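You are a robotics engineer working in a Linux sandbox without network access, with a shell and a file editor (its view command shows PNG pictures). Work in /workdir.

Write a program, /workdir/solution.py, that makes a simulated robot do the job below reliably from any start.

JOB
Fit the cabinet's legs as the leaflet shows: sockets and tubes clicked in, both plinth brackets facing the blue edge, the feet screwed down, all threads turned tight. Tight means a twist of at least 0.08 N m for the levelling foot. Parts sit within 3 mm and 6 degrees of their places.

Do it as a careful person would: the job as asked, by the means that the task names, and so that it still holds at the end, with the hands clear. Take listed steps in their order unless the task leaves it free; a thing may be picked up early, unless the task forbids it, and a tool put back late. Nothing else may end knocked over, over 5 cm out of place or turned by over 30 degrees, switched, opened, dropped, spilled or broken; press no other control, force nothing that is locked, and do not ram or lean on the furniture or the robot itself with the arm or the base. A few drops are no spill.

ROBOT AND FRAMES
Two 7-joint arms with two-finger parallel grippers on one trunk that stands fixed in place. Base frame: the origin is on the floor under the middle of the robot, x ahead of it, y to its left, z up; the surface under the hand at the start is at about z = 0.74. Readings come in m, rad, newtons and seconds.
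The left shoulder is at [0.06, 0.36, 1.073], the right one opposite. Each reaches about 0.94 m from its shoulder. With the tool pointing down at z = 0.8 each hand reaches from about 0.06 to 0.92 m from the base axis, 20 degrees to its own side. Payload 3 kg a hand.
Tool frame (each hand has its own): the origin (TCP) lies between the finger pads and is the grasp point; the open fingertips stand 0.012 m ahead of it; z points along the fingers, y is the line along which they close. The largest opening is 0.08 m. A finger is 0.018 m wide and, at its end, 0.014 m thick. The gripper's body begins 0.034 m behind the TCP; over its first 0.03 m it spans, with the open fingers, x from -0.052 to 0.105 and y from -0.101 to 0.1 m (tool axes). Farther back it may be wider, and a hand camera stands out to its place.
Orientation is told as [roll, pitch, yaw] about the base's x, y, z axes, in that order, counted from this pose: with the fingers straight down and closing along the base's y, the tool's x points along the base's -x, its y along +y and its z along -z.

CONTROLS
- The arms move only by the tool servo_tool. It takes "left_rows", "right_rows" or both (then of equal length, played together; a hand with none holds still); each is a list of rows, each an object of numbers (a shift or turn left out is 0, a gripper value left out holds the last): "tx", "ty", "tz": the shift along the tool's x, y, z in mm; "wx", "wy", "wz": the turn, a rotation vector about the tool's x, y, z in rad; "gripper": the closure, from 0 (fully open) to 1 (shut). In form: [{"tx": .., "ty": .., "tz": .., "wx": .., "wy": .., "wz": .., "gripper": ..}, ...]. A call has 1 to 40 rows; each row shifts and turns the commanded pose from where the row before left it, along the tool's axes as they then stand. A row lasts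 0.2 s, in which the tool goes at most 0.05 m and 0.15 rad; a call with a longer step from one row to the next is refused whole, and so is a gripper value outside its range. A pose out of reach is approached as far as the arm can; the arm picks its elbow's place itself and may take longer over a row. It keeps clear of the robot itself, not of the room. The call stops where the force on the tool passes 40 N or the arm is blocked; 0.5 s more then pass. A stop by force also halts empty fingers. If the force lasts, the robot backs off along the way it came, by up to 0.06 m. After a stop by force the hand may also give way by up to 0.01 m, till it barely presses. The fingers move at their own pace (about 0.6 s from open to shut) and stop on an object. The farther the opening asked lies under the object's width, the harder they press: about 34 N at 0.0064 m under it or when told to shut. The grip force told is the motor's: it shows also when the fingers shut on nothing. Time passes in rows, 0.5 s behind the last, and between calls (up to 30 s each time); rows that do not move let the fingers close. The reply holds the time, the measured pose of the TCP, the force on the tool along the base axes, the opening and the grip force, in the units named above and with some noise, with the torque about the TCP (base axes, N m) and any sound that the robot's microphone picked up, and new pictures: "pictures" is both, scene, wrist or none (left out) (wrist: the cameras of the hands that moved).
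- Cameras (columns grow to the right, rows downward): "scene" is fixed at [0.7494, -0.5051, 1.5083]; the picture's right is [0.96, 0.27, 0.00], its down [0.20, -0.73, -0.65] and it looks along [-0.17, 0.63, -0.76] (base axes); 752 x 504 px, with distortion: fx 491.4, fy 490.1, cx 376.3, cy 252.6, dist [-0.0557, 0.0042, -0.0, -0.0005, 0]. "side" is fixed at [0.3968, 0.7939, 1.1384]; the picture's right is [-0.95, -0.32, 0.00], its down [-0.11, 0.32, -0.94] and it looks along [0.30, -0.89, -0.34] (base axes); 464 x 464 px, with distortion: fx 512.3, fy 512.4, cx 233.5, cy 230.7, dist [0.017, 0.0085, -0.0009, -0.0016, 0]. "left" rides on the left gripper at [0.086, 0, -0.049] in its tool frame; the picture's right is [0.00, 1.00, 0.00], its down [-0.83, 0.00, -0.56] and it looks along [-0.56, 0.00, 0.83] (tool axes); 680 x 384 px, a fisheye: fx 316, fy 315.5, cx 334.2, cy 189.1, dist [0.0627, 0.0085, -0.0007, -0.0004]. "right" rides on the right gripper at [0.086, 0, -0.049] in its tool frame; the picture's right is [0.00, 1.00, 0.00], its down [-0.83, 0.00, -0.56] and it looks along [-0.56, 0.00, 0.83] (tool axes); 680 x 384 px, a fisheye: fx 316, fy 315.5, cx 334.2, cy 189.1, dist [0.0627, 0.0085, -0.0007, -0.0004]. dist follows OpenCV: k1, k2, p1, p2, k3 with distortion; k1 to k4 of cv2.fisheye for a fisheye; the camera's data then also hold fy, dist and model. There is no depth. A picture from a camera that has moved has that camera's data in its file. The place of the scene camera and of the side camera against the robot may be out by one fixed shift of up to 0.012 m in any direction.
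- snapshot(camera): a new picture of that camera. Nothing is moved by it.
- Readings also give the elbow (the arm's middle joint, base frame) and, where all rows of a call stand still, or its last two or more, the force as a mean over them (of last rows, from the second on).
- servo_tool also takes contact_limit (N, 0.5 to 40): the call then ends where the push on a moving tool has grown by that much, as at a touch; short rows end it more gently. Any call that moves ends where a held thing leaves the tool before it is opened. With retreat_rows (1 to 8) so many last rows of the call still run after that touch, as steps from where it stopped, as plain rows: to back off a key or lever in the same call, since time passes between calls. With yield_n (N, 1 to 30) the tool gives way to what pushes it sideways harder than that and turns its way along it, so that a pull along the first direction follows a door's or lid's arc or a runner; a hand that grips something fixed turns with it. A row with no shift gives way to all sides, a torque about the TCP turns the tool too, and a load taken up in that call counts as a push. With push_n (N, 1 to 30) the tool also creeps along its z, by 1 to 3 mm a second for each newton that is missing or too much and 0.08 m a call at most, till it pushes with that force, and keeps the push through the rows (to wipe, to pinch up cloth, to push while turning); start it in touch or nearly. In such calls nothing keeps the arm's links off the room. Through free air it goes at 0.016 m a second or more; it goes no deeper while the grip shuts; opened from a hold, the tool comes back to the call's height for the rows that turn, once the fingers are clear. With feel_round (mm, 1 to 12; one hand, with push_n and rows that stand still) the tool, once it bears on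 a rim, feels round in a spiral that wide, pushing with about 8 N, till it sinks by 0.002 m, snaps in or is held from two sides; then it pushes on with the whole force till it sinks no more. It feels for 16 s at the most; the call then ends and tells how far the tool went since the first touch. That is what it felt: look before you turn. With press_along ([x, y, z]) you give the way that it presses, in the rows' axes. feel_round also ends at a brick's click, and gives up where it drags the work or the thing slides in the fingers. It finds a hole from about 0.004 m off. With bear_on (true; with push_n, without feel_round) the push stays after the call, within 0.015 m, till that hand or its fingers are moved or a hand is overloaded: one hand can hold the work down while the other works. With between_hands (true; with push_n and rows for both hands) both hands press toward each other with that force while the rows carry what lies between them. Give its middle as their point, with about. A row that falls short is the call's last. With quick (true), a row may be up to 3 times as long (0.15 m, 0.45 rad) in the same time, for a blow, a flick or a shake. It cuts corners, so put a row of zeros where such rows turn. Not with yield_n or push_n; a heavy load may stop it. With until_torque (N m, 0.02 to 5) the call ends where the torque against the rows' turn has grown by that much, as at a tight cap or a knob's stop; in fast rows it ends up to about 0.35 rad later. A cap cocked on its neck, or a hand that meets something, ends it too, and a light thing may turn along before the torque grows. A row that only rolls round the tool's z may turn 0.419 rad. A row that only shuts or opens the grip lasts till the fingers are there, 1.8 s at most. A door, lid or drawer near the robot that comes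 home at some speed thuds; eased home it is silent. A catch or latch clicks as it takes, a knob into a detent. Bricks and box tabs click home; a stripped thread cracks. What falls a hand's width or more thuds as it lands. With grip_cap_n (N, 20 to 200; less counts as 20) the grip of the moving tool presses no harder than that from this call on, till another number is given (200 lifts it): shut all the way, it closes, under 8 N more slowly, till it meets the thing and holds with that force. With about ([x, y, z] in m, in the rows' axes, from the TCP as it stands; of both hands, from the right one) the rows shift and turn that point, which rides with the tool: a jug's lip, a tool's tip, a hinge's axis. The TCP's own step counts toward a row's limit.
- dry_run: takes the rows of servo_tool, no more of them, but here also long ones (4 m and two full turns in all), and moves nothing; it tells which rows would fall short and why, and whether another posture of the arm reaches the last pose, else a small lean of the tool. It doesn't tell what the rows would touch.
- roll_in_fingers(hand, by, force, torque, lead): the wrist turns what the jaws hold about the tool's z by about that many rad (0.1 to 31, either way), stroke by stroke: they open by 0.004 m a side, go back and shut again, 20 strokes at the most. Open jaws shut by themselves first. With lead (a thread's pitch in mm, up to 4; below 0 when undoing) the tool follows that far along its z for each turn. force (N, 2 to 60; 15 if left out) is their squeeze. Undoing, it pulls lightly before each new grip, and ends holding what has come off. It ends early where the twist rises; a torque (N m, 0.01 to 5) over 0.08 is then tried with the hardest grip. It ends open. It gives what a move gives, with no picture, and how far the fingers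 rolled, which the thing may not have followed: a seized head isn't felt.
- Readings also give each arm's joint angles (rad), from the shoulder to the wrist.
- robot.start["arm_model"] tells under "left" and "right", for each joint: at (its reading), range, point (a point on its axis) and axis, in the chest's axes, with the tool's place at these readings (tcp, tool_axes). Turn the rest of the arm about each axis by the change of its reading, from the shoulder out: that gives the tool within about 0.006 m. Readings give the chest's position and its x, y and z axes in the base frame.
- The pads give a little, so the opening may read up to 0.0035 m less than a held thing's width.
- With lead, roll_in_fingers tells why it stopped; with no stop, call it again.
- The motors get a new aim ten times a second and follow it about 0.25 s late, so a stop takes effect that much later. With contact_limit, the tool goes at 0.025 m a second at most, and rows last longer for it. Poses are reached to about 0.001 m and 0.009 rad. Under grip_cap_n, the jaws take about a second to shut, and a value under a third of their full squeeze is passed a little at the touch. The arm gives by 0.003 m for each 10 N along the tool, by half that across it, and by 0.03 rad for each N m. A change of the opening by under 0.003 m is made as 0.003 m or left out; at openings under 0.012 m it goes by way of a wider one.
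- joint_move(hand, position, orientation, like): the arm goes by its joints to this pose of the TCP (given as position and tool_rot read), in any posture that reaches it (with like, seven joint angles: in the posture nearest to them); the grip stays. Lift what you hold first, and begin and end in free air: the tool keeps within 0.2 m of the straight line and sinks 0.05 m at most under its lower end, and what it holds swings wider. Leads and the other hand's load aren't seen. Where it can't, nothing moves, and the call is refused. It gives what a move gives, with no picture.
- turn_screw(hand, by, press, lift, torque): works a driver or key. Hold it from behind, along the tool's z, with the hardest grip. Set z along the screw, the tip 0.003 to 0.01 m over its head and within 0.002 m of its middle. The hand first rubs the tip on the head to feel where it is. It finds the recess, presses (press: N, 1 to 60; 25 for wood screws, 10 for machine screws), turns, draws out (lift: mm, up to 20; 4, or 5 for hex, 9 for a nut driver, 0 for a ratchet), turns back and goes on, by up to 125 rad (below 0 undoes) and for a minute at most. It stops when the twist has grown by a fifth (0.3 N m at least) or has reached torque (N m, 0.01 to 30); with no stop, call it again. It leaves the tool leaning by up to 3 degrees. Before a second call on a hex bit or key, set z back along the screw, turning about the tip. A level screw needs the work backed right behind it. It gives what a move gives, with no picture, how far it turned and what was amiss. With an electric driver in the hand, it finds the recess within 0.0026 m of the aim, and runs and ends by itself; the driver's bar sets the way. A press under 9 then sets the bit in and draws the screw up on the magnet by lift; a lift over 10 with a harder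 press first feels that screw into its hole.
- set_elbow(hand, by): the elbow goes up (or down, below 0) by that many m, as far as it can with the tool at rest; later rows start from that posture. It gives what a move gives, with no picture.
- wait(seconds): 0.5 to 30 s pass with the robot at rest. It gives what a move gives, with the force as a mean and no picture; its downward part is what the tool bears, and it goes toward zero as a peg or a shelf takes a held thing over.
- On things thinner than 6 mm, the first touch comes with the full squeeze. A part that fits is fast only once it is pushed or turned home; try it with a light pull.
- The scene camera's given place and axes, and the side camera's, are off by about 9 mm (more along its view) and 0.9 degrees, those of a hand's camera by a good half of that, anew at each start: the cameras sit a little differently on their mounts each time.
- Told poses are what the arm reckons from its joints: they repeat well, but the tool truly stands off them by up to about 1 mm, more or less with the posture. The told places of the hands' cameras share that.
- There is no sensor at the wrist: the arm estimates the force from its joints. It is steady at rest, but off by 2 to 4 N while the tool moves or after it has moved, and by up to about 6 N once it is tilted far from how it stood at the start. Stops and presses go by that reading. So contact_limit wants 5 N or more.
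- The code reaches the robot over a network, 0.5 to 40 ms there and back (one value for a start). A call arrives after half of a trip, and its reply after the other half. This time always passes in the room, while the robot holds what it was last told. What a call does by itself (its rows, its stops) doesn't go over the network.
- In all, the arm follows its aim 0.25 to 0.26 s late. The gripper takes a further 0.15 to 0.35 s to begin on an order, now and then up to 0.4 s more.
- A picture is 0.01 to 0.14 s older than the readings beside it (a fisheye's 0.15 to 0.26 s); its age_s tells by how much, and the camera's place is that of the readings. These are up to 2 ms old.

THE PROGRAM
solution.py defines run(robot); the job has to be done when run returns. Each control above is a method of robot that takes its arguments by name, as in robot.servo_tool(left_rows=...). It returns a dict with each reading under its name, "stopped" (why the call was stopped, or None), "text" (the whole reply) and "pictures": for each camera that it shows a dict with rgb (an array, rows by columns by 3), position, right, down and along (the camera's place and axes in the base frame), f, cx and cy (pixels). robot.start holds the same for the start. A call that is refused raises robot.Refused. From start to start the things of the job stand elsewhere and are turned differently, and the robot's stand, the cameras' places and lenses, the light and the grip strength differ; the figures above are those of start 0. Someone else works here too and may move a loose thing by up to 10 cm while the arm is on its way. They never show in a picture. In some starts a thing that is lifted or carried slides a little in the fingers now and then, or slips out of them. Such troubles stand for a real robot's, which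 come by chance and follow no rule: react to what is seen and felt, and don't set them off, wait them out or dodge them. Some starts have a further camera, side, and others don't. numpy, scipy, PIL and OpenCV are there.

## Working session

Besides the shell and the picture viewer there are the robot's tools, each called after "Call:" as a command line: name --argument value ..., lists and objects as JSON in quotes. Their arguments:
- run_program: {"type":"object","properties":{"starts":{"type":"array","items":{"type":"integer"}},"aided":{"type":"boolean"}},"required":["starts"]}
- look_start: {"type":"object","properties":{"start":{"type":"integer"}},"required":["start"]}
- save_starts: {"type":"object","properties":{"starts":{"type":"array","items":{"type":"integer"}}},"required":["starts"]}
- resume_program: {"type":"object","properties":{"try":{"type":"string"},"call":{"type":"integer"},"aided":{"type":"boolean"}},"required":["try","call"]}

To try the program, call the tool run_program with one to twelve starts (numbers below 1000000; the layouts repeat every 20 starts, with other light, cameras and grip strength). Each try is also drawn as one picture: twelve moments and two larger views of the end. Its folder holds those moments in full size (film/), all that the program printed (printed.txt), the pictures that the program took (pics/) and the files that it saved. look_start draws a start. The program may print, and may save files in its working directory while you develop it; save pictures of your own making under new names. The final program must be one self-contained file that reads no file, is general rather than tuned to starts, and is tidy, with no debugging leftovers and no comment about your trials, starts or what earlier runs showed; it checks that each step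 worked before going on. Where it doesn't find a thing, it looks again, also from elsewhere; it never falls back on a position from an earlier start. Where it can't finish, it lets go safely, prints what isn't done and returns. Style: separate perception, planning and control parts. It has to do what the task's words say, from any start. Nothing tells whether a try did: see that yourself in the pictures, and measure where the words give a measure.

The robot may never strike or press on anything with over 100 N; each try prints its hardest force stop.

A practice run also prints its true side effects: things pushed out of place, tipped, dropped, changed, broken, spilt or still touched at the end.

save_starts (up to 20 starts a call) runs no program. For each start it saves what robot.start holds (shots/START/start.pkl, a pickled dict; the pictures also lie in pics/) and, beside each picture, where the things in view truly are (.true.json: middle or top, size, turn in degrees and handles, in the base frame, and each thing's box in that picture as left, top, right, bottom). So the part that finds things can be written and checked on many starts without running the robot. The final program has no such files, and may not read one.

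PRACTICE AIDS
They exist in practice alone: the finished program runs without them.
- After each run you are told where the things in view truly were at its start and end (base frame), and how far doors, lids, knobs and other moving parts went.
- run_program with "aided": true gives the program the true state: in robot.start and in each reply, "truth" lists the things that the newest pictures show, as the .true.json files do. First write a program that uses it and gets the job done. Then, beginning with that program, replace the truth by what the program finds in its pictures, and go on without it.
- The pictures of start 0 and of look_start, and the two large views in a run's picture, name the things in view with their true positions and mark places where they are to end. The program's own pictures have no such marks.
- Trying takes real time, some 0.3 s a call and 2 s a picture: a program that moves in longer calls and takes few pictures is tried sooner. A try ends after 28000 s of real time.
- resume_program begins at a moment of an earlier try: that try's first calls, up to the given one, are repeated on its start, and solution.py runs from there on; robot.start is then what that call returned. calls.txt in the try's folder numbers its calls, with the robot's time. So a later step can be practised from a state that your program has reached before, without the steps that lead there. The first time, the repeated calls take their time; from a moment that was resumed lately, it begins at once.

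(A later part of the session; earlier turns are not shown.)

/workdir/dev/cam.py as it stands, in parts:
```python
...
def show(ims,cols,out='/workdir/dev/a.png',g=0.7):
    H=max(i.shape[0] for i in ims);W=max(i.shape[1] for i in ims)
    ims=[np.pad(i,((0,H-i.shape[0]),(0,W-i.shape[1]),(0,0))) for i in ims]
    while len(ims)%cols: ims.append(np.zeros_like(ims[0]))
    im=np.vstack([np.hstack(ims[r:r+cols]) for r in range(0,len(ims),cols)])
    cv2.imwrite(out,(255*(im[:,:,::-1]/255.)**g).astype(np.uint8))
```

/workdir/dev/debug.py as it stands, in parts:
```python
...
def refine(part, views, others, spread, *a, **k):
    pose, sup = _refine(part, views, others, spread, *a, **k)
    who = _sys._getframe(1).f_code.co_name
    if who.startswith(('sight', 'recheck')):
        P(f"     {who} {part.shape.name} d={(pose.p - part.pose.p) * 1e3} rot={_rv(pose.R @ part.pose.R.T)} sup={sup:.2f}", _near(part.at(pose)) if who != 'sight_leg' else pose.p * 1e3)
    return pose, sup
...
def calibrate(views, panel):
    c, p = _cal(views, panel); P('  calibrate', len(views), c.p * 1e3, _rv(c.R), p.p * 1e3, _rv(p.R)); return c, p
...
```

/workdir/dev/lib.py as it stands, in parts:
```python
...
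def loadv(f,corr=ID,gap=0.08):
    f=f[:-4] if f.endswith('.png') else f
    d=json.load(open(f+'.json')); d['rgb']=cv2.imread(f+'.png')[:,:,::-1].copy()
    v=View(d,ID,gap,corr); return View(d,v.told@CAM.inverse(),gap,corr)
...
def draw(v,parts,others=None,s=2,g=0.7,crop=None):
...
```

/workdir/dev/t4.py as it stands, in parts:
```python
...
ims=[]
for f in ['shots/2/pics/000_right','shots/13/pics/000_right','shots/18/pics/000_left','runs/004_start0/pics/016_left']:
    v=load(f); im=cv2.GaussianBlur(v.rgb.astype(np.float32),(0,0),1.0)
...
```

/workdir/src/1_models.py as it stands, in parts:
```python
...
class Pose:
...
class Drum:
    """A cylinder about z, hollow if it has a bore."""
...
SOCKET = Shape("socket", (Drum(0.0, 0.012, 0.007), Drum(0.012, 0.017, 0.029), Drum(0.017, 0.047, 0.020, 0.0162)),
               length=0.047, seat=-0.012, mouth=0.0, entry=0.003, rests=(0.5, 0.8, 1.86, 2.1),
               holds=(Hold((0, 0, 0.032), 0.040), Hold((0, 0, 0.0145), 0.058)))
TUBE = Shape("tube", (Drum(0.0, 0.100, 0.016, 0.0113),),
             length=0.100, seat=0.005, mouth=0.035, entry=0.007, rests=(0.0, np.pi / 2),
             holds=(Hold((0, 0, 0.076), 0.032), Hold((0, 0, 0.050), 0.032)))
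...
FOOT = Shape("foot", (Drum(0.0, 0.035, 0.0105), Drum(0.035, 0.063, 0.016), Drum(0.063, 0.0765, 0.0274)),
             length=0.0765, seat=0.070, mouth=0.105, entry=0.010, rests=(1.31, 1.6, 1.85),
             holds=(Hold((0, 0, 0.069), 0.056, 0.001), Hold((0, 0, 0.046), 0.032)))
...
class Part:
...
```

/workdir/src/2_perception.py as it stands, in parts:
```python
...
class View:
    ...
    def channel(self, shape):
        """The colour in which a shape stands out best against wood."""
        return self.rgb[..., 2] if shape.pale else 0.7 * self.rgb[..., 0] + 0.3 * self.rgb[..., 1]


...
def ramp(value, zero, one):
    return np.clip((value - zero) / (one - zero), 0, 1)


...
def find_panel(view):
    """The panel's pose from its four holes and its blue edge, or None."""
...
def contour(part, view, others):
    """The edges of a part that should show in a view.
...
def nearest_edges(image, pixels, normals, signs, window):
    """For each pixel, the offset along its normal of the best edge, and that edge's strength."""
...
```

Call:
run_program --starts '[0,1]' --aided true

```text
start 0: the program ran to its end; ended at 1231 s after 553 calls; force stops 0; side effects: none; picture: runs/013_start0/film.png
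truly, at the start (base frame, m): plinth bracket middle [0.788, 0.308, 0.77], turned -90.0 degrees; plinth bracket middle [0.788, -0.208, 0.77], turned -90.0 degrees; leg socket middle [0.54, 0.263, 0.783], turned -90.0 degrees; leg socket middle [0.63, 0.263, 0.783], turned -90.0 degrees; leg socket middle [0.54, 0.353, 0.783], turned -90.0 degrees; leg socket middle [0.63, 0.353, 0.783], turned -90.0 degrees; leg tube middle [0.715, 0.263, 0.808], turned -90.0 degrees; leg tube middle [0.715, 0.353, 0.808], turned -90.0 degrees; leg tube middle [0.715, -0.163, 0.808], turned -90.0 degrees; leg tube middle [0.715, -0.253, 0.808], turned -90.0 degrees; levelling foot middle [0.54, -0.163, 0.796], turned -90.0 degrees; levelling foot middle [0.63, -0.163, 0.796], turned -90.0 degrees; levelling foot middle [0.54, -0.253, 0.796], turned -90.0 degrees; levelling foot middle [0.63, -0.253, 0.796], turned -90.0 degrees; cabinet floor panel middle [0.665, 0.05, 0.767], turned -90.0 degrees; cabinet legs board middle [0.66, 0.05, 0.76], turned -90.0 degrees
truly, at the end (base frame, m): plinth bracket middle [0.573, 0.15, 0.823], turned -92.0 degrees; plinth bracket middle [0.788, -0.208, 0.77], turned -90.0 degrees; leg socket middle [0.755, -0.051, 0.788], turned -91.0 degrees; leg socket middle [0.575, -0.05, 0.787], turned -147.0 degrees; leg socket middle [0.576, 0.15, 0.787], turned -95.0 degrees; leg socket middle [0.756, 0.149, 0.787], turned -106.0 degrees; leg tube middle [0.576, 0.15, 0.831], turned -99.0 degrees; leg tube middle [0.715, 0.353, 0.808], turned -90.0 degrees; leg tube middle [0.715, -0.163, 0.808], turned -90.0 degrees; leg tube middle [0.715, -0.253, 0.808], turned -90.0 degrees; levelling foot middle [0.576, 0.15, 0.885], turned -81.0 degrees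; levelling foot middle [0.63, -0.163, 0.796], turned -90.0 degrees; levelling foot middle [0.54, -0.253, 0.796], turned -90.0 degrees; levelling foot middle [0.63, -0.253, 0.796], turned -90.0 degrees
socket on leg 3: the right arm fell short of its goal
socket on leg 3: the right arm fell short of its goal
socket on leg 3: the right arm fell short of its goal
socket on leg 3: the right arm fell short of its goal
socket on leg 3: the right arm fell short of its goal
socket on leg 3: the right arm fell short of its goal
socket on leg 3: the right arm fell short of its goal
socket on leg 3: the right arm fell short of its goal
socket on leg 3: the right arm fell short of its goal
socket on leg 1: the left arm fell short of its goal
socket on leg 1: the left arm fell short of its goal
socket on leg 1: the left arm fell short of its goal
socket on leg 1: the left arm fell short of its goal
socket on leg 1: the left arm fell short of its goal
socket on leg 1: the left arm fell short of its goal
socket on leg 1: the left arm fell short of its goal
socket on leg 1: the left arm fell short of its goal
socket on leg 1: the left arm fell short of its goal
socket on leg 4: the left arm fell short of its goal
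socket on leg 4: the left arm fell short of its goal
socket on leg 4: the left arm fell short of its goal
socket on leg 4: the left arm fell short of its goal
socket on leg 4: the left arm fell short of its goal
socket on leg 4: the left arm fell short of its goal
socket on leg 4: the left arm fell short of its goal
socket on leg 4: the left arm fell short of its goal
socket on leg 4: the left arm fell short of its goal
socket on leg 2: the left arm fell short of its goal
tube on leg 2: the left arm fell short of its goal
Not done: socket on leg 1, tube on leg 1, bracket on leg 1, foot on leg 1, socket on leg 3, tube on leg 3, foot on leg 3, socket on leg 4, tube on leg 4, foot on leg 4

start 1: the program ran to its end; ended at 1203 s after 613 calls; force stops 1, the hardest at 40 N; side effects: none; picture: runs/013_start1/film.png
truly, at the start (base frame, m): plinth bracket middle [0.788, 0.308, 0.77], turned -90.0 degrees; plinth bracket middle [0.788, -0.208, 0.77], turned -90.0 degrees; leg socket middle [0.54, 0.263, 0.783], turned -90.0 degrees; leg socket middle [0.63, 0.263, 0.783], turned -90.0 degrees; leg socket middle [0.54, 0.353, 0.783], turned -90.0 degrees; leg socket middle [0.63, 0.353, 0.783], turned -90.0 degrees; leg tube middle [0.715, 0.263, 0.808], turned -90.0 degrees; leg tube middle [0.715, 0.353, 0.808], turned -90.0 degrees; leg tube middle [0.715, -0.163, 0.808], turned -90.0 degrees; leg tube middle [0.715, -0.253, 0.808], turned -90.0 degrees; levelling foot middle [0.54, -0.163, 0.796], turned -90.0 degrees; levelling foot middle [0.63, -0.163, 0.796], turned -90.0 degrees; levelling foot middle [0.54, -0.253, 0.796], turned -90.0 degrees; levelling foot middle [0.63, -0.253, 0.796], turned -90.0 degrees; cabinet floor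 panel middle [0.665, 0.05, 0.767], turned -90.0 degrees; cabinet legs board middle [0.66, 0.05, 0.76], turned -90.0 degrees
truly, at the end (base frame, m): plinth bracket middle [0.788, 0.308, 0.77], turned -90.0 degrees; plinth bracket middle [0.788, -0.208, 0.77], turned -90.0 degrees; leg socket middle [0.756, -0.05, 0.788], turned -87.0 degrees; leg socket middle [0.576, -0.051, 0.787], turned -143.0 degrees; leg socket middle [0.575, 0.149, 0.788], turned -91.0 degrees; leg socket middle [0.755, 0.15, 0.787], turned -108.0 degrees; leg tube middle [0.575, 0.149, 0.831], turned -92.0 degrees; leg tube middle [0.715, 0.353, 0.808], turned -90.0 degrees; leg tube middle [0.756, -0.05, 0.831], turned -84.0 degrees; leg tube middle [0.715, -0.253, 0.808], turned -90.0 degrees; levelling foot middle [0.54, -0.163, 0.796], turned -90.0 degrees; levelling foot middle [0.63, -0.163, 0.796], turned -90.0 degrees; levelling foot middle [0.54, -0.253, 0.796], turned -90.0 degrees; levelling foot middle [0.63, -0.253, 0.796], turned -90.0 degrees
socket on leg 1: the left arm fell short of its goal
socket on leg 1: the left arm fell short of its goal
socket on leg 1: the left arm fell short of its goal
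socket on leg 1: the left arm fell short of its goal
socket on leg 1: the left arm fell short of its goal
socket on leg 1: the left arm fell short of its goal
socket on leg 1: the left arm fell short of its goal
socket on leg 1: the left arm fell short of its goal
socket on leg 1: the left arm fell short of its goal
socket on leg 4: the left arm fell short of its goal
socket on leg 4: the left arm fell short of its goal
socket on leg 4: the left arm fell short of its goal
socket on leg 4: the left arm fell short of its goal
socket on leg 4: the left arm fell short of its goal
socket on leg 4: the left arm fell short of its goal
socket on leg 4: the left arm fell short of its goal
socket on leg 4: the left arm fell short of its goal
socket on leg 4: the left arm fell short of its goal
tube on leg 3: the right arm fell short of its goal
tube on leg 3: the right arm fell short of its goal
tube on leg 3: the right arm fell short of its goal
tube on leg 3: the right arm fell short of its goal
tube on leg 3: the right arm fell short of its goal
tube on leg 3: the right arm fell short of its goal
tube on leg 3: the right arm fell short of its goal
tube on leg 3: the right arm fell short of its goal
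tube on leg 3: the right arm fell short of its goal
tube on leg 2: the left arm fell short of its goal
tube on leg 2: the left arm fell short of its goal
tube on leg 2: the left arm fell short of its goal
tube on leg 2: the left arm fell short of its goal
tube on leg 2: the left arm fell short of its goal
tube on leg 2: the left arm fell short of its goal
tube on leg 2: the left arm fell short of its goal
tube on leg 2: the left arm fell short of its goal
tube on leg 2: the left arm fell short of its goal
Not done: socket on leg 1, tube on leg 1, bracket on leg 1, foot on leg 1, tube on leg 2, bracket on leg 2, foot on leg 2, tube on leg 3, foot on leg 3, socket on leg 4, tube on leg 4, foot on leg 4
```

```bash
cd /workdir; grep -n -B5 "SETBACK" runs/013_start0/log.txt | cut -c1-200 | sed -n '1,16p'; grep -B2 "SETBACK" runs/013_start1/log.txt | cut -c1-170 | grep -v SETB | awk 'NR%9<2' | head -20; grep -n -A70 "== fit tube leg 2" runs/013_start0/log.txt | cut -c1-200
```

```text
54-  plan working_plans 0.2s ('right', array([754.4, -51.1, 767.3]), 'tilt 0 lean 0 skew 0 w 40')
55- 126.8 r move<click_in          p=[756.5 -48.3 845.2] r=[ 0.2  0.1 44.5] F=[ 0.1 -0.6  2. ] g=24.9 q=[ 0.1 -0.1  1.  -0.3]   
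56- 127.7 r settle_at<click_in     p=[756.7 -48.1 830.5] r=[ 0.  -0.3 44. ] F=[-0.8 -1.   1.7] g=24.9 q=[ 0.1 -0.1  1.  -0.3]   
57- 130.2 r push<click_in          p=[758.  -47.6 824.6] r=[-0.3 -1.2 44. ] F=[-2.2 -2.5 28.5] g=24.6 q=[ 0.1 -0.1  1.  -0.3] snap  
58- 131.7 r click_in<fit           p=[754.1 -50.1 849.3] r=[ 0.3  0.9 44.4] F=[ 0.3  0.4 -0.6] g=61.7 q=[ 0.1 -0.1  1.  -0.3]   PIC
59:!! SETBACK click_in the right arm fell short of its goal
--
71-  plan working_plans 0.3s ('right', array([754.5, -51.9, 764. ]), 'tilt 0 lean 0 skew 0 w 40')
72- 149.7 r move<click_in          p=[756.1 -48.2 842.7] r=[  0.1  -0.1 -55.9] F=[ 0.1 -0.2  1.1] g=25.3 q=[-0.1  0.1  1.   1.3]   
73- 150.8 r settle_at<click_in     p=[757.1 -47.9 826.6] r=[ -0.4   0.  -55.4] F=[-1.5 -0.8  1.8] g=25.3 q=[-0.1  0.1  1.   1.3]   
74- 153.3 r push<click_in          p=[757.7 -47.2 824.2] r=[  0.   -0.3 -55.4] F=[-4.2 -2.  30. ] g=24.8 q=[-0.1  0.1  1.   1.3]   
75- 154.8 r click_in<fit           p=[754.5 -50.  849.2] r=[ -1.    0.  -55.4] F=[-1.8 -0.9 -1.3] g=61.7 q=[-0.1  0.1  1.   1.3]   PIC
76:!! SETBACK click_in the right arm fell short of its goal
--
88-  plan working_plans 0.3s ('right', array([754.5, -51.8, 764.1]), 'tilt 0 lean 0 skew 0 w 40')
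89- 173.1 r move<click_in          p=[757.7 -48.2 843. ] r=[  0.3   0.2 -59.6] F=[-0.3 -0.7  2.6] g=24.8 q=[-0.2  0.2  1.   1.4]   
 164.0 l push<click_in          p=[576.4 -51.5 822.9] r=[  0.2   0.3 -67.3] F=[-2.  -1.  28.3] g=24.8 q=[ 0.9 -0.9  0.9 -0. ] snap  
--
 245.3 l push<click_in          p=[574.9 -50.4 823.4] r=[  0.1  -0.5 -83.7] F=[ 0.1 -0.9 30. ] g=25.4 q=[ 2.5  0.7  0.8 -1.2]   
--
 329.5 l push<click_in          p=[575.7 -50.6 823.2] r=[  0.    0.  -85.7] F=[-0.7 -1.2 29.1] g=26.0 q=[ 2.5  0.7  0.8 -1.2]   
--
 450.9 l push<click_in          p=[755.8 149.1 823.4] r=[ -0.2   0.2 -14.6] F=[-5.2 -2.8 29.1] g=25.1 q=[ 2.3  0.9  1.1 -0.4] snap  
--
 525.0 l push<click_in          p=[756.3 149.4 823.6] r=[  0.   -0.5 -40.3] F=[ 0.  -0.9 28.9] g=25.1 q=[ 2.3  0.9  1.1 -0.8]   
--
 598.8 l push<click_in          p=[756.6 149.4 823.4] r=[ -0.1   0.2 -42.9] F=[-3.1 -2.  30.5] g=24.8 q=[ 2.3  0.9  1.1 -0.9]   
--
 698.6 r push<click_in          p=[758.9 -47.9 893.6] r=[-0.2  0.4 11.5] F=[-3.3 -2.7 30. ] g=16.1 q=[ 0.  -0.   1.1  0.2] snap  
--
 766.8 r push<click_in          p=[757.9 -48.1 893.6] r=[ -0.1   0.  -46.9] F=[-4.7 -2.1 30.2] g=15.8 q=[-0.2  0.2  1.1  1.1]   
--
 838.1 r push<click_in          p=[757.7 -48.4 893.4] r=[  0.    0.1 -58.9] F=[-1.5 -2.2 29.4] g=15.5 q=[-0.4  0.3  1.1  1.3]   
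--
 935.0 l push<click_in          p=[575.4 150.  893.6] r=[ -0.1  -0.1 -12.4] F=[-2.2 -0.3 29.1] g=16.4 q=[ 2.   0.9  0.9 -0.4] snap  
--
682:== fit tube leg 2 True calls 522 t 1058.5
683-  plan fitting_plans 0.4s ('left', array([790.7, 306.6, 757.9]), 'tilt 0 lean 0 skew 0 w 41')
684-1062.6 l move<approach          p=[790.6 305.8 837.4] r=[-0.1  0.1 -0.3] F=[ 1.7 -0.3  0.2] g=62.9 q=[ 2.2  0.9  1.1 -0.4]   PIC
685-     sight_part bracket d=[-0.2  0.8  0. ] rot=[0.  0.  0.1] sup=0.87 true-fit [-2.6  0.6  0.1] tilt 0 yaw -90.0
686-1063.6 l settle_at<approach     p=[790.6 307.1 823.3] r=[-0.1  0.1 -0.3] F=[ 0.6 -1.5  1. ] g=62.9 q=[ 2.2  0.9  1.1 -0.4]   
687-1066.3 l creep<approach         p=[790.  307.1 778.2] r=[-0.1  0.1 -0.3] F=[ 0.7 -1.1 -0.3] g=62.9 q=[ 2.3  1.   1.1 -0.4]   
688-1068.1 l close_on<pick          p=[789.9 307.6 778.2] r=[-0.1 -0.2 -0.3] F=[ 0.2 -0.2  0.4] g=39.3 q=[ 2.3  1.   1.1 -0.4]   
689-1071.6 l move<carry             p=[577.1 147.7 961.5] r=[-0.1 -0.2 -0.3] F=[ 0.5 -1.4 -0.3] g=39.3 q=[ 1.8  0.7  1.  -0.1]   PIC
690-     sight_hold bracket d=[1.2 0.1 0.4] rot=[ 0.3 -0.9  0.6] sup=0.61 true-fit [-3.8  0.4 -0.6] tilt 0 yaw -90.0
691-     sight_leg tube d=[-0.   0.4  0. ] rot=[0. 0. 0.] sup=0.97 [576.5 149.2 780.8]
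692-1073.2 l settle_at<lead_in      p=[576.  149.5 904.7] r=[0.  0.  0.2] F=[ 0.7 -0.5  1.7] g=39.3 q=[ 1.9  0.8  0.9 -0.2]   
693-1081.7 l feel_in<lead_in        p=[573.9 149.4 846.9] r=[ 0.  -0.7 -0.3] F=[ 1.  -0.2  1.3] g=39.3 q=[ 2.1  1.   0.8 -0.2]  stopped in row 3 (left hand): it sank and bears again, or is held from t
694-1082.8 l set_gap<let_go         p=[573.8 149.4 846.9] r=[ 0.  -0.7 -0.3] F=[-0.5  0.   1.5] g=63.4 q=[ 2.1  1.   0.8 -0.2]   
695-1084.3 l let_go<lead_in         p=[572.7 149.9 907.5] r=[ 0.  -0.7 -0.3] F=[-0.1  0.6  1.9] g=63.4 q=[ 1.9  0.8  0.9 -0.2]   PIC
696-     sight_entered bracket d=[-1.8 -0.5  2. ] rot=[ 0.   0.  -1.1] sup=0.60 true-fit [-1.7  1.3 -1.7] tilt 0 yaw -91.0
697-     sight_entered bracket d=[-2.  -0.5 -3.6] rot=[ 0.   0.  -1.1] sup=0.57 true-fit [-1.5  1.3 -2.1] tilt 0 yaw -91.0
698-     sight_entered bracket d=[0.2 2.9 3.3] rot=[-0.  -0.   7.5] sup=0.20 true-fit [ -3.8  -2.1 -15.1] tilt 0 yaw -91.0
699-     sight_entered bracket d=[ 2.9  0.9 -1.6] rot=[ 0.   0.  -1.5] sup=0.27 true-fit [ -6.4  -0.1 -16.2] tilt 0 yaw -91.0
700-     sight_entered bracket d=[0.7 0.5 1. ] rot=[ 0.  -0.  -8.4] sup=0.14 true-fit [ -4.2   0.3 -24.8] tilt 0 yaw -91.0
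701-     sight_entered bracket d=[ 1.9  2.2 -2.5] rot=[ 0.   0.  -1.7] sup=0.21 true-fit [ -5.4  -1.4 -27.3] tilt 0 yaw -91.0
702-     sight_entered bracket d=[-1.5  0.2 -1.9] rot=[ 0.   0.  -1.7] sup=0.21 true-fit [ -2.    0.6 -33.8] tilt 0 yaw -91.0
703-     sight_entered bracket d=[-5.1  1.   5.5] rot=[-0.  -0.   9.2] sup=0.13 true-fit [  1.6  -0.3 -47.3] tilt 0 yaw -91.0
704-     sight_entered bracket d=[-2.8  0.4  2.8] rot=[-0. -0.  1.] sup=0.18 true-fit [ -0.7   0.4 -50.5] tilt 0 yaw -91.0
705-     sight_entered bracket d=[ 1.9 -0.  -2.4] rot=[-0.  -0.   0.6] sup=0.18 true-fit [ -5.4   0.8 -51.3] tilt 0 yaw -91.0
706-     sight_entered bracket d=[ 1.5 -0.4 -5.1] rot=[-0.  -0.   2.3] sup=0.18 true-fit [ -5.    1.1 -54.6] tilt 0 yaw -91.0
707-     sight_entered bracket d=[-0.8 -1.5  1.9] rot=[-0. -0.  1.] sup=0.10 true-fit [ -2.8   2.3 -67.7] tilt 0 yaw -91.0
708-     entered bracket over seat [-1.8 -0.5  2. ] yaw -1.1 true-fit [-1.7  1.3 -1.7] tilt 0 yaw -91.0
709-== fit bracket leg 2 True calls 532 t 1084.3
710-1088.8 l park<make_way          p=[ 439.6  479.9 1073.1] r=[-0.1 -0.3  0.1] F=[ 0.1 -0.6 -0.2] g=79.9 q=[ 0.7  0.5  1.2 -0.7]   
711-  plan fitting_plans 3.5s ('right', array([ 540.5, -164.1,  757.9]), 'tilt 0 lean 0 skew 0 w 56')
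712-1092.7 r move<approach          p=[ 542.8 -162.6  887.7] r=[-0.1  0.1 22.5] F=[ 1.3 -0.6  0.4] g=79.9 q=[-0.5  0.2  0.6 -0.2]   PIC
713-     sight_part foot d=[-1.5 -0.4  0. ] rot=[0.  0.  0.3] sup=0.70 true-fit [ 1.   1.5 -0.1] tilt 0 yaw -90.0
714-1093.7 r settle_at<approach     p=[ 541.  -162.   872.9] r=[-0.1  0.1 23. ] F=[-0.9 -0.5  2.4] g=79.9 q=[-0.5  0.2  0.6 -0.2]   
715-1096.4 r creep<approach         p=[ 541.1 -161.7  828.4] r=[-0.1  0.1 23. ] F=[-2.3 -0.7  0. ] g=79.9 q=[-0.4  0.3  0.5 -0.3]   
716-1098.0 r close_on<pick          p=[ 541.2 -161.8  828.6] r=[ 0.4  0.  22.7] F=[-3.2 -1.   2.8] g=55.6 q=[-0.4  0.4  0.5 -0.3]   
717-1101.7 r move<carry             p=[ 576.5  152.9 1010.4] r=[ 0.3 -0.2 29.8] F=[-1.4  0.4  0.4] g=55.6 q=[-0.4  0.2  1.2  0.1]   PIC
718-     sight_hold foot d=[ 3.1  1.4 -0.6] rot=[ 0.9 -1.6 -0. ] sup=0.55 true-fit [-0.6  1.   0.7] tilt 1 yaw -83.0
719-     sight_leg tube d=[-1.8 -0.8  0. ] rot=[0. 0. 0.] sup=0.97 [574.7 148.4 780.8]
720-1103.3 r settle_at<lead_in      p=[575.4 150.6 956. ] r=[ 0.3  1.7 29.8] F=[-0.9 -0.7  1.5] g=55.4 q=[-0.3  0.3  1.1  0.1]   
721-1115.2 r feel_in<lead_in        p=[575.5 149.9 929.3] r=[ 1.   1.4 30.1] F=[0.5 1.1 0.2] g=55.4 q=[-0.3  0.3  1.1  0.1]  stopped in row 3 (right hand): it sank and bears again, or is held from two
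722-1116.3 r set_gap<let_go         p=[575.4 149.9 929.2] r=[ 1.   1.4 30.1] F=[-0.6 -0.2 -0.1] g=78.5 q=[-0.3  0.3  1.1  0.1]   
723-1117.8 r let_go<lead_in         p=[577.7 149.1 989.8] r=[ 1.   1.4 30. ] F=[ 0.4 -0.4 -0.4] g=78.5 q=[-0.3  0.2  1.2  0.1]   PIC
724-     sight_entered foot d=[-1.6 -0.7 12.7] rot=[ 0.   0.  -1.8] sup=0.73 true-fit [1.9 1.2 0.3] tilt 0 yaw -83.0
725-     sight_entered foot d=[-1.6 -0.7  6.7] rot=[-0.  -0.   0.2] sup=0.72 true-fit [1.9 1.2 0.3] tilt 0 yaw -83.0
726-     sight_entered foot d=[-2.  -0.9  1.2] rot=[ 0.  0. -0.] sup=0.74 true-fit [ 2.3  1.5 -0.2] tilt 0 yaw -83.0
727-     sight_entered foot d=[-2.  -0.9 -4.9] rot=[-0. -0.  0.] sup=0.77 true-fit [ 2.3  1.5 -0.1] tilt 0 yaw -83.0
728-     sight_entered foot d=[-3.4 -1.8 -4.1] rot=[ 0.  0. -0.] sup=0.42 true-fit [ 3.7  2.4 -6.9] tilt 0 yaw -83.0
729-     sight_entered foot d=[-3.8 -2.1  3.1] rot=[-0. -0.  0.] sup=0.27 true-fit [  4.1   2.7 -20.1] tilt 0 yaw -83.0
730-     entered foot over seat [-2.  -0.9 13.1] yaw 75.4 true-fit [ 2.3  1.5 -0.1] tilt 0 yaw -83.0
731-  plan working_plans 0.2s ('right', array([572.7, 147.5, 858.9]), 'tilt 0 lean 0 skew 0 w 56')
732-1119.3 r move<approach          p=[574.1 149.9 989. ] r=[ 0.   0.  34.6] F=[-0.1 -1.1  1.5] g=78.5 q=[-0.3  0.2  1.2  0.1]   PIC
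733-     sight_part foot d=[ 0.3 -0.2  0. ] rot=[ 0.   0.  -0.2] sup=0.77 true-fit [ 2.   1.6 -0.1] tilt 0 yaw -83.0
734-1120.4 r settle_at<approach     p=[574.7 149.3 973.2] r=[ 0.   0.  34.6] F=[-1.5  0.6  2.1] g=78.5 q=[-0.3  0.2  1.1  0.1]   
735-1122.9 r creep<approach         p=[575.2 149.5 929.8] r=[ 0.   0.1 34.1] F=[-0.5 -1.   2.1] g=78.5 q=[-0.3  0.2  1.   0.1]   
736-1187.9 r screw<screw_down       p=[575.  151.5 918. ] r=[  0.   -0.1 -76.7] F=[-0.3 -0.8 -0.1] g=69.6 q=[-0.2  0.2  1.   2. ]   
737-1211.1 r screw<screw_down       p=[575.5 150.6 917.5] r=[ 0.1  0.  26.6] F=[-0.4  0.2 -0.6] g=70.1 q=[ 0.1 -0.1  1.   0.4]  the twist at the wrist rose to the torque asked for 
738-1223.7 r screw<screw_down       p=[575.3 150.6 917.6] r=[ 0.1  0.  18.5] F=[-1.1 -2.2  0.5] g=69.4 q=[ 0.1 -0.1  1.   0.5]  the twist at the wrist rose to the torque asked for 
739-1224.8 r set_gap<screw_down     p=[575.3 150.6 917.6] r=[ 0.1  0.  18.5] F=[-1.1 -2.2  0.5] g=79.9 q=[ 0.1 -0.1  1.   0.5]   
740-1226.3 r screw_down<fit         p=[575.2 150.2 977.9] r=[ 0.1 -0.1 18.5] F=[-0.1 -0.8 -0.1] g=79.9 q=[ 0.1 -0.1  1.1  0.5]   PIC
741-     sight_entered foot d=[-1.   0.2  1.4] rot=[ 0.  0. -0.] sup=0.71 true-fit [ 2.3  1.4 -0.5] tilt 0 yaw -81.0
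742-     sight_entered foot d=[-1.9 -0.  -3.8] rot=[ 0.   0.  -0.5] sup=0.80 true-fit [ 3.2  1.6 -1.2] tilt 0 yaw -81.0
743-     sight_entered foot d=[-2.5 -0.3 -4. ] rot=[ 0.  0. -0.] sup=0.38 true-fit [ 3.8  1.9 -7. ] tilt 0 yaw -81.0
744-     sight_entered foot d=[-1.9 -0.  -1.7] rot=[ 0.  0. -0.] sup=0.35 true-fit [  3.2   1.6 -15.3] tilt 0 yaw -81.0
745-     sight_entered foot d=[-0.4 -1.  -1.1] rot=[-0. -0.  0.] sup=0.13 true-fit [  1.7   2.5 -21.9] tilt 0 yaw -81.0
746-     sight_entered foot d=[ 2.8  0.3 -4. ] rot=[-0.  -0.   2.3] sup=0.16 true-fit [ -1.5   1.3 -25. ] tilt 0 yaw -81.0
747-     entered foot over seat [-1.9 -0.   2.2] yaw 74.7 true-fit [ 3.2  1.6 -1.2] tilt 0 yaw -81.0
748-== fit foot leg 2 True calls 552 t 1226.3
749-1231.4 r park<leave             p=[ 442.2 -478.1 1074.2] r=[-0.1  0.1  0. ] F=[-0.7  0.3  0.6] g=79.9 q=[-0.4 -0.2  1.1 -0.1]   
```

```bash
cd /workdir && ls runs/013_start0/pics | grep png | tail -9; cat dev/mont.py; cat dev/t6.py | head -60
```

```text
573_left.png
575_left.png
579_left.png
583_left.png
586_right.png
591_right.png
595_right.png
597_right.png
605_right.png
import sys,cv2,numpy as np,os
# mont.py out cols scale files...
out,cols,sc=sys.argv[1],int(sys.argv[2]),float(sys.argv[3])
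ims=[]
for f in sys.argv[4:]:
    crop=None
    if ':' in f: f,c=f.split(':'); crop=[int(v) for v in c.split(',')]
    im=cv2.imread(f)
    if crop: im=im[crop[1]:crop[3],crop[0]:crop[2]]
    if os.environ.get('G'): im=(255*(im/255.)**float(os.environ['G'])).astype(np.uint8)
    im=cv2.resize(im,None,fx=sc,fy=sc,interpolation=cv2.INTER_CUBIC if sc>=1 else cv2.INTER_AREA)
    cv2.putText(im,os.path.basename(f)[:-4],(3,15),0,0.5,(0,255,255),1); ims.append(im)
H=max(i.shape[0] for i in ims);W=max(i.shape[1] for i in ims)
ims=[np.pad(i,((0,H-i.shape[0]),(0,W-i.shape[1]),(0,0))) for i in ims]
while len(ims)%cols: ims.append(np.zeros_like(ims[0]))
cv2.imwrite(out,np.vstack([np.hstack(ims[r:r+cols]) for r in range(0,len(ims),cols)]))
from lib import *
import dataclasses
0 and print([ (t['name'],t.get('size')) for t in json.load(open('/workdir/shots/0/pics/000_scene.true.json'))['things']] if isinstance(json.load(open('/workdir/shots/0/pics/000_scene.true.json')),dict) else set((t['name'],tuple(t.get('size'))) for t in json.load(open('/workdir/shots/0/pics/000_scene.true.json'))))
VV={}
for side in('left','right'):
    V=[loadv(f) for f in sorted(glob.glob(f'/workdir/runs/004_start0/pics/*_{side}.png'))[1:]]
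    c,p=calibrate(V,find_panel(loadv(f'/workdir/runs/004_start0/pics/000_{side}')))
    for v in V: v.pose=v.pose.shifted([.665,.05,.776]-p.p)
    VV[side]=V
K=truekit()
def mk(kind,d):
    d=np.array(d)/1e3
    if kind is BRACKET: s=(Drum(0,d[0],d[1],d[2]),Box((d[3],d[4]),(-d[5],d[5]),(0,d[6])))
    if kind is FOOT: s=(Drum(0,d[0],d[1]),Drum(d[0],d[2],d[3]),Drum(d[2],d[4],d[5]))
    if kind is TUBE: s=(Drum(0,d[0],d[1],d[2]),)
    if kind is SOCKET: s=(Drum(0,.012,.007),Drum(.012,d[0],d[1]),Drum(d[0],d[2],d[3],d[4]))
    return dataclasses.replace(kind,solids=s)
def score(kind,x,ks):
    sh=mk(kind,x[2:]); tot=0;n=0
    for k in ks:
        q=Part(sh,k.pose.shifted([x[0]/1e3,x[1]/1e3,0]))
        for v in VV['left' if k.pose.p[1]>0 else 'right']:
            if np.linalg.norm(v.pose.p-k.pose.p)>0.33: continue
            pts,px,nr,sg,ol=contour(q,v,[o for o in K if o is not k])
            if not len(px): continue
            o,st=nearest_edges(v.channel(sh),px,nr,sg,3); tot+=(np.exp(-o*o/2/0.8**2)*ramp(st,.02,.1)).sum(); n+=len(o)
    return tot/n
for kind,x in((BRACKET,[-0.8,0,16,19.5,16.6,19,24,22,24]),(BRACKET,[-0.8,0,19,19.5,16.6,19,23.5,22,24]),(FOOT,[0,0,35,10.5,62,16,76,27.3])):
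    ks=[k for k in K if k.shape is kind][:2]; x=np.array(x,float); b=score(kind,x,ks); b0=b
    for st in(1,1,.5,.25):
        for i in range(len(x)):
            for s in(1,-1):
                while True:
                    y=x.copy();y[i]+=s*st; c=score(kind,y,ks)
                    if c>b+5e-4: x,b=y,c
                    else: break
    print(kind.name,x,b0,b,flush=True)
    if kind in(BRACKET,FOOT):
        k=ks[0] if kind is BRACKET else ks[0]; q=Part(mk(kind,x[2:]),k.pose.shifted([x[0]/1e3,x[1]/1e3,0]))
        V=VV['left' if k.pose.p[1]>0 else 'right']; V=[v for v in V if v.shows(v.project(k.middle),30)]
        globals().setdefault('ims',[]).extend([draw(v,[q],[o for o in K if o is not k],s=3,crop=(k.middle,60)) for v in sorted(V,key=lambda v:np.linalg.norm(v.pose.p-k.middle))[:4]])
show(ims,4,g=1)
```

```bash
cd /workdir && P=runs/013_start0/pics; G=0.55 python3 dev/mont.py dev/a.png 3 1.5 $P/586_right.png:150,30,520,384 $P/591_right.png:150,30,520,384 $P/595_right.png:150,30,520,384 $P/605_right.png:150,30,520,384 $P/579_left.png:150,30,520,384 $P/583_left.png:150,30,520,384
```

```text
(no output)
```

View /workdir/dev/a.png

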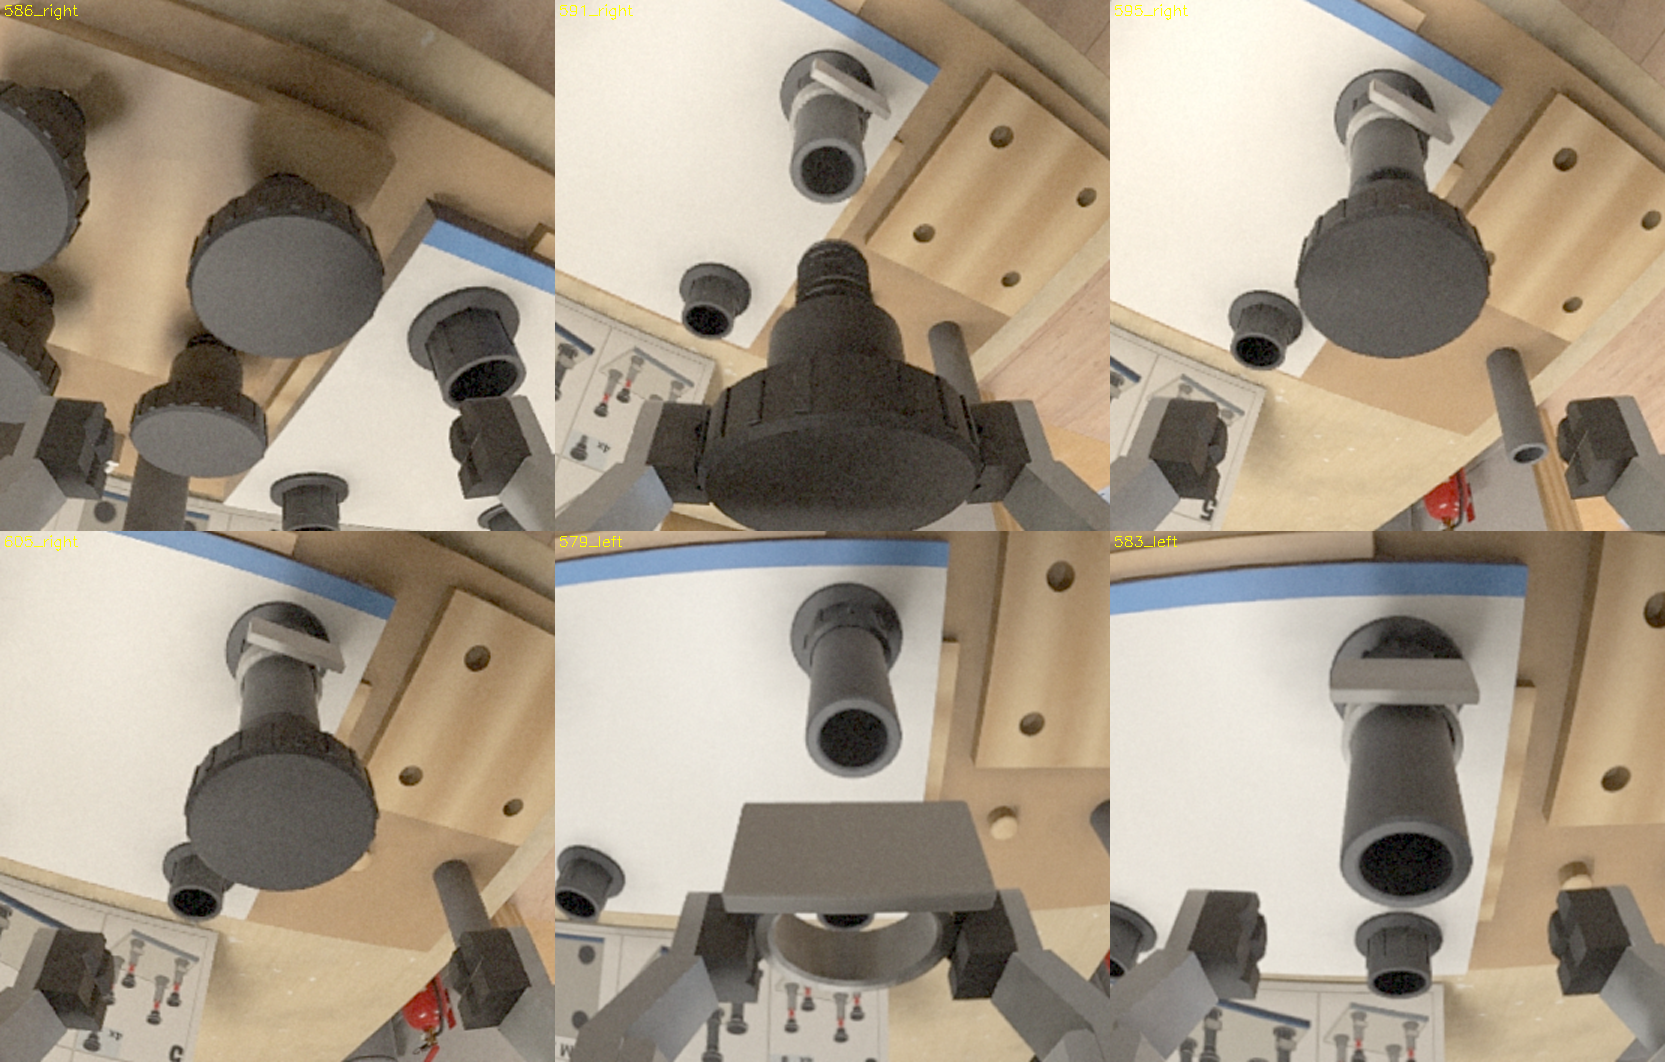

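```bash
cd /workdir/dev && grep calibrate ../runs/013_start0/log.txt && cat > t9.py <<'E'
from lib import *
import dataclasses
R='/workdir/runs/013_start0/pics/'
fs=sorted(glob.glob(R+'*_right.png'))
V=[loadv(f) for f in fs[1:9]]
c,p=calibrate(V,find_panel(loadv(R+'000_right')))
print(c.p*1e3,p.p)
S=[(loadv(R+'586_right',c),[.5415,-.162,.758]),(loadv(R+'591_right',c,.0556),[.5765,.1529,1.0104-.070]),(loadv(R+'595_right',c),[.576,.150,.8589]),(loadv(R+'605_right',c),[.576,.150,.8468])]
for v in V[4:]: S.append((v,[.5415,-.162,.758]))
others=[Part(FOOT,Pose(np.array([x+.0015,y+.001,.758]))) for x,y in((.54,-.253),(.63,-.163),(.63,-.253))]
legs=[Part(TUBE,Pose(np.array([.576,.15,.781]))),Part(SOCKET,Pose(np.array([.576,.15,.764])))]
def mk(d):
    d=np.array(d)/1e3
    return dataclasses.replace(FOOT,solids=(Drum(0,d[0],d[1]),Drum(d[0],d[2],d[3]),Drum(d[2],d[4],d[5]),Drum(d[4],d[6],d[7])))
poses=[Pose(np.array(q)) for v,q in S]
def sc(sh,i,pose):
    v=S[i][0]; q=Part(sh,pose)
    pts,px,nr,sg,ol=contour(q,v,others+legs)
    o,st=nearest_edges(v.channel(sh),px,nr,sg,3); return (np.exp(-o*o/2/1.0**2)*ramp(st,.02,.1)).mean()
def score(x):
    sh=mk(x); return np.mean([sc(sh,i,poses[i]) for i in range(len(S))])
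x=np.array([35,10.5,62,16,74,27.4,76,26.5])
for it in range(3):
    r=[refine(Part(mk(x),poses[i]),[S[i][0]],others+legs,(.003,.003,.0004 if i!=1 else .002,0,0,0),windows=(8,5,3,2)) for i in range(len(S))]
    poses=[a for a,b in r]; print([round(b,2) for a,b in r],[(a.p-q)*1e3 for (a,b),(v,q) in zip(r,S)][:4])
    b=score(x)
    for st in(1,.5,.25):
        for i in range(len(x)):
            for s in(1,-1):
                while True:
                    y=x.copy();y[i]+=s*st; cc=score(y)
                    if cc>b+5e-4: x,b=y,cc
                    else: break
    print(x,b,flush=True)
show([draw(S[i][0],[Part(mk(x),poses[i])],others+legs,s=3,g=.5,crop=(poses[i](.05*Z),110 if i==1 else 85)) for i in (0,1,2,3,5,6)],3,g=1)
E
python3 t9.py
```

```text
  calibrate 9 [-3.1  7.2  0.2] [-0.2 -0.5  0.3] [665.1  48.7 775.8] [  0.    0.  179.9]
  calibrate 8 [-1.8 -4.  -1.9] [-0.3  0.4 -0.2] [667.   50.8 775.7] [  -0.   -0. -180.]
[-1.83 -3.96 -1.9 ] [0.67 0.05 0.78]
[0.5, 0.59, 0.75, 0.51, 0.73, 0.43, 0.75, 0.63] [array([-0.19, -0.01,  0.67]), array([-0.72, -1.  ,  0.29]), array([-1.11, -0.37,  1.07]), array([0.48, 1.23, 0.76])]
[34.   10.5  62.   16.25 75.25 27.4  74.75 27.5 ] 0.5324140372161544
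[0.66, 0.68, 0.89, 0.72, 0.74, 0.3, 0.82, 0.68] [array([-1.  , -0.51,  1.24]), array([-0.1 , -0.35,  0.03]), array([-2.02, -0.79,  1.63]), array([-0.52,  0.81,  1.44])]
[34.   10.75 62.75 16.5  75.25 27.4  75.   27.5 ] 0.5789561732309281
[0.68, 0.74, 0.91, 0.82, 0.72, 0.29, 0.88, 0.63] [array([-1.45, -0.72,  1.63]), array([-0.02, -0.35, -0.03]), array([-2.26, -0.96,  1.87]), array([-1.18,  0.56,  2.  ])]
[35.   10.75 62.75 16.5  75.25 27.4  75.   27.5 ] 0.5899634991545715
```

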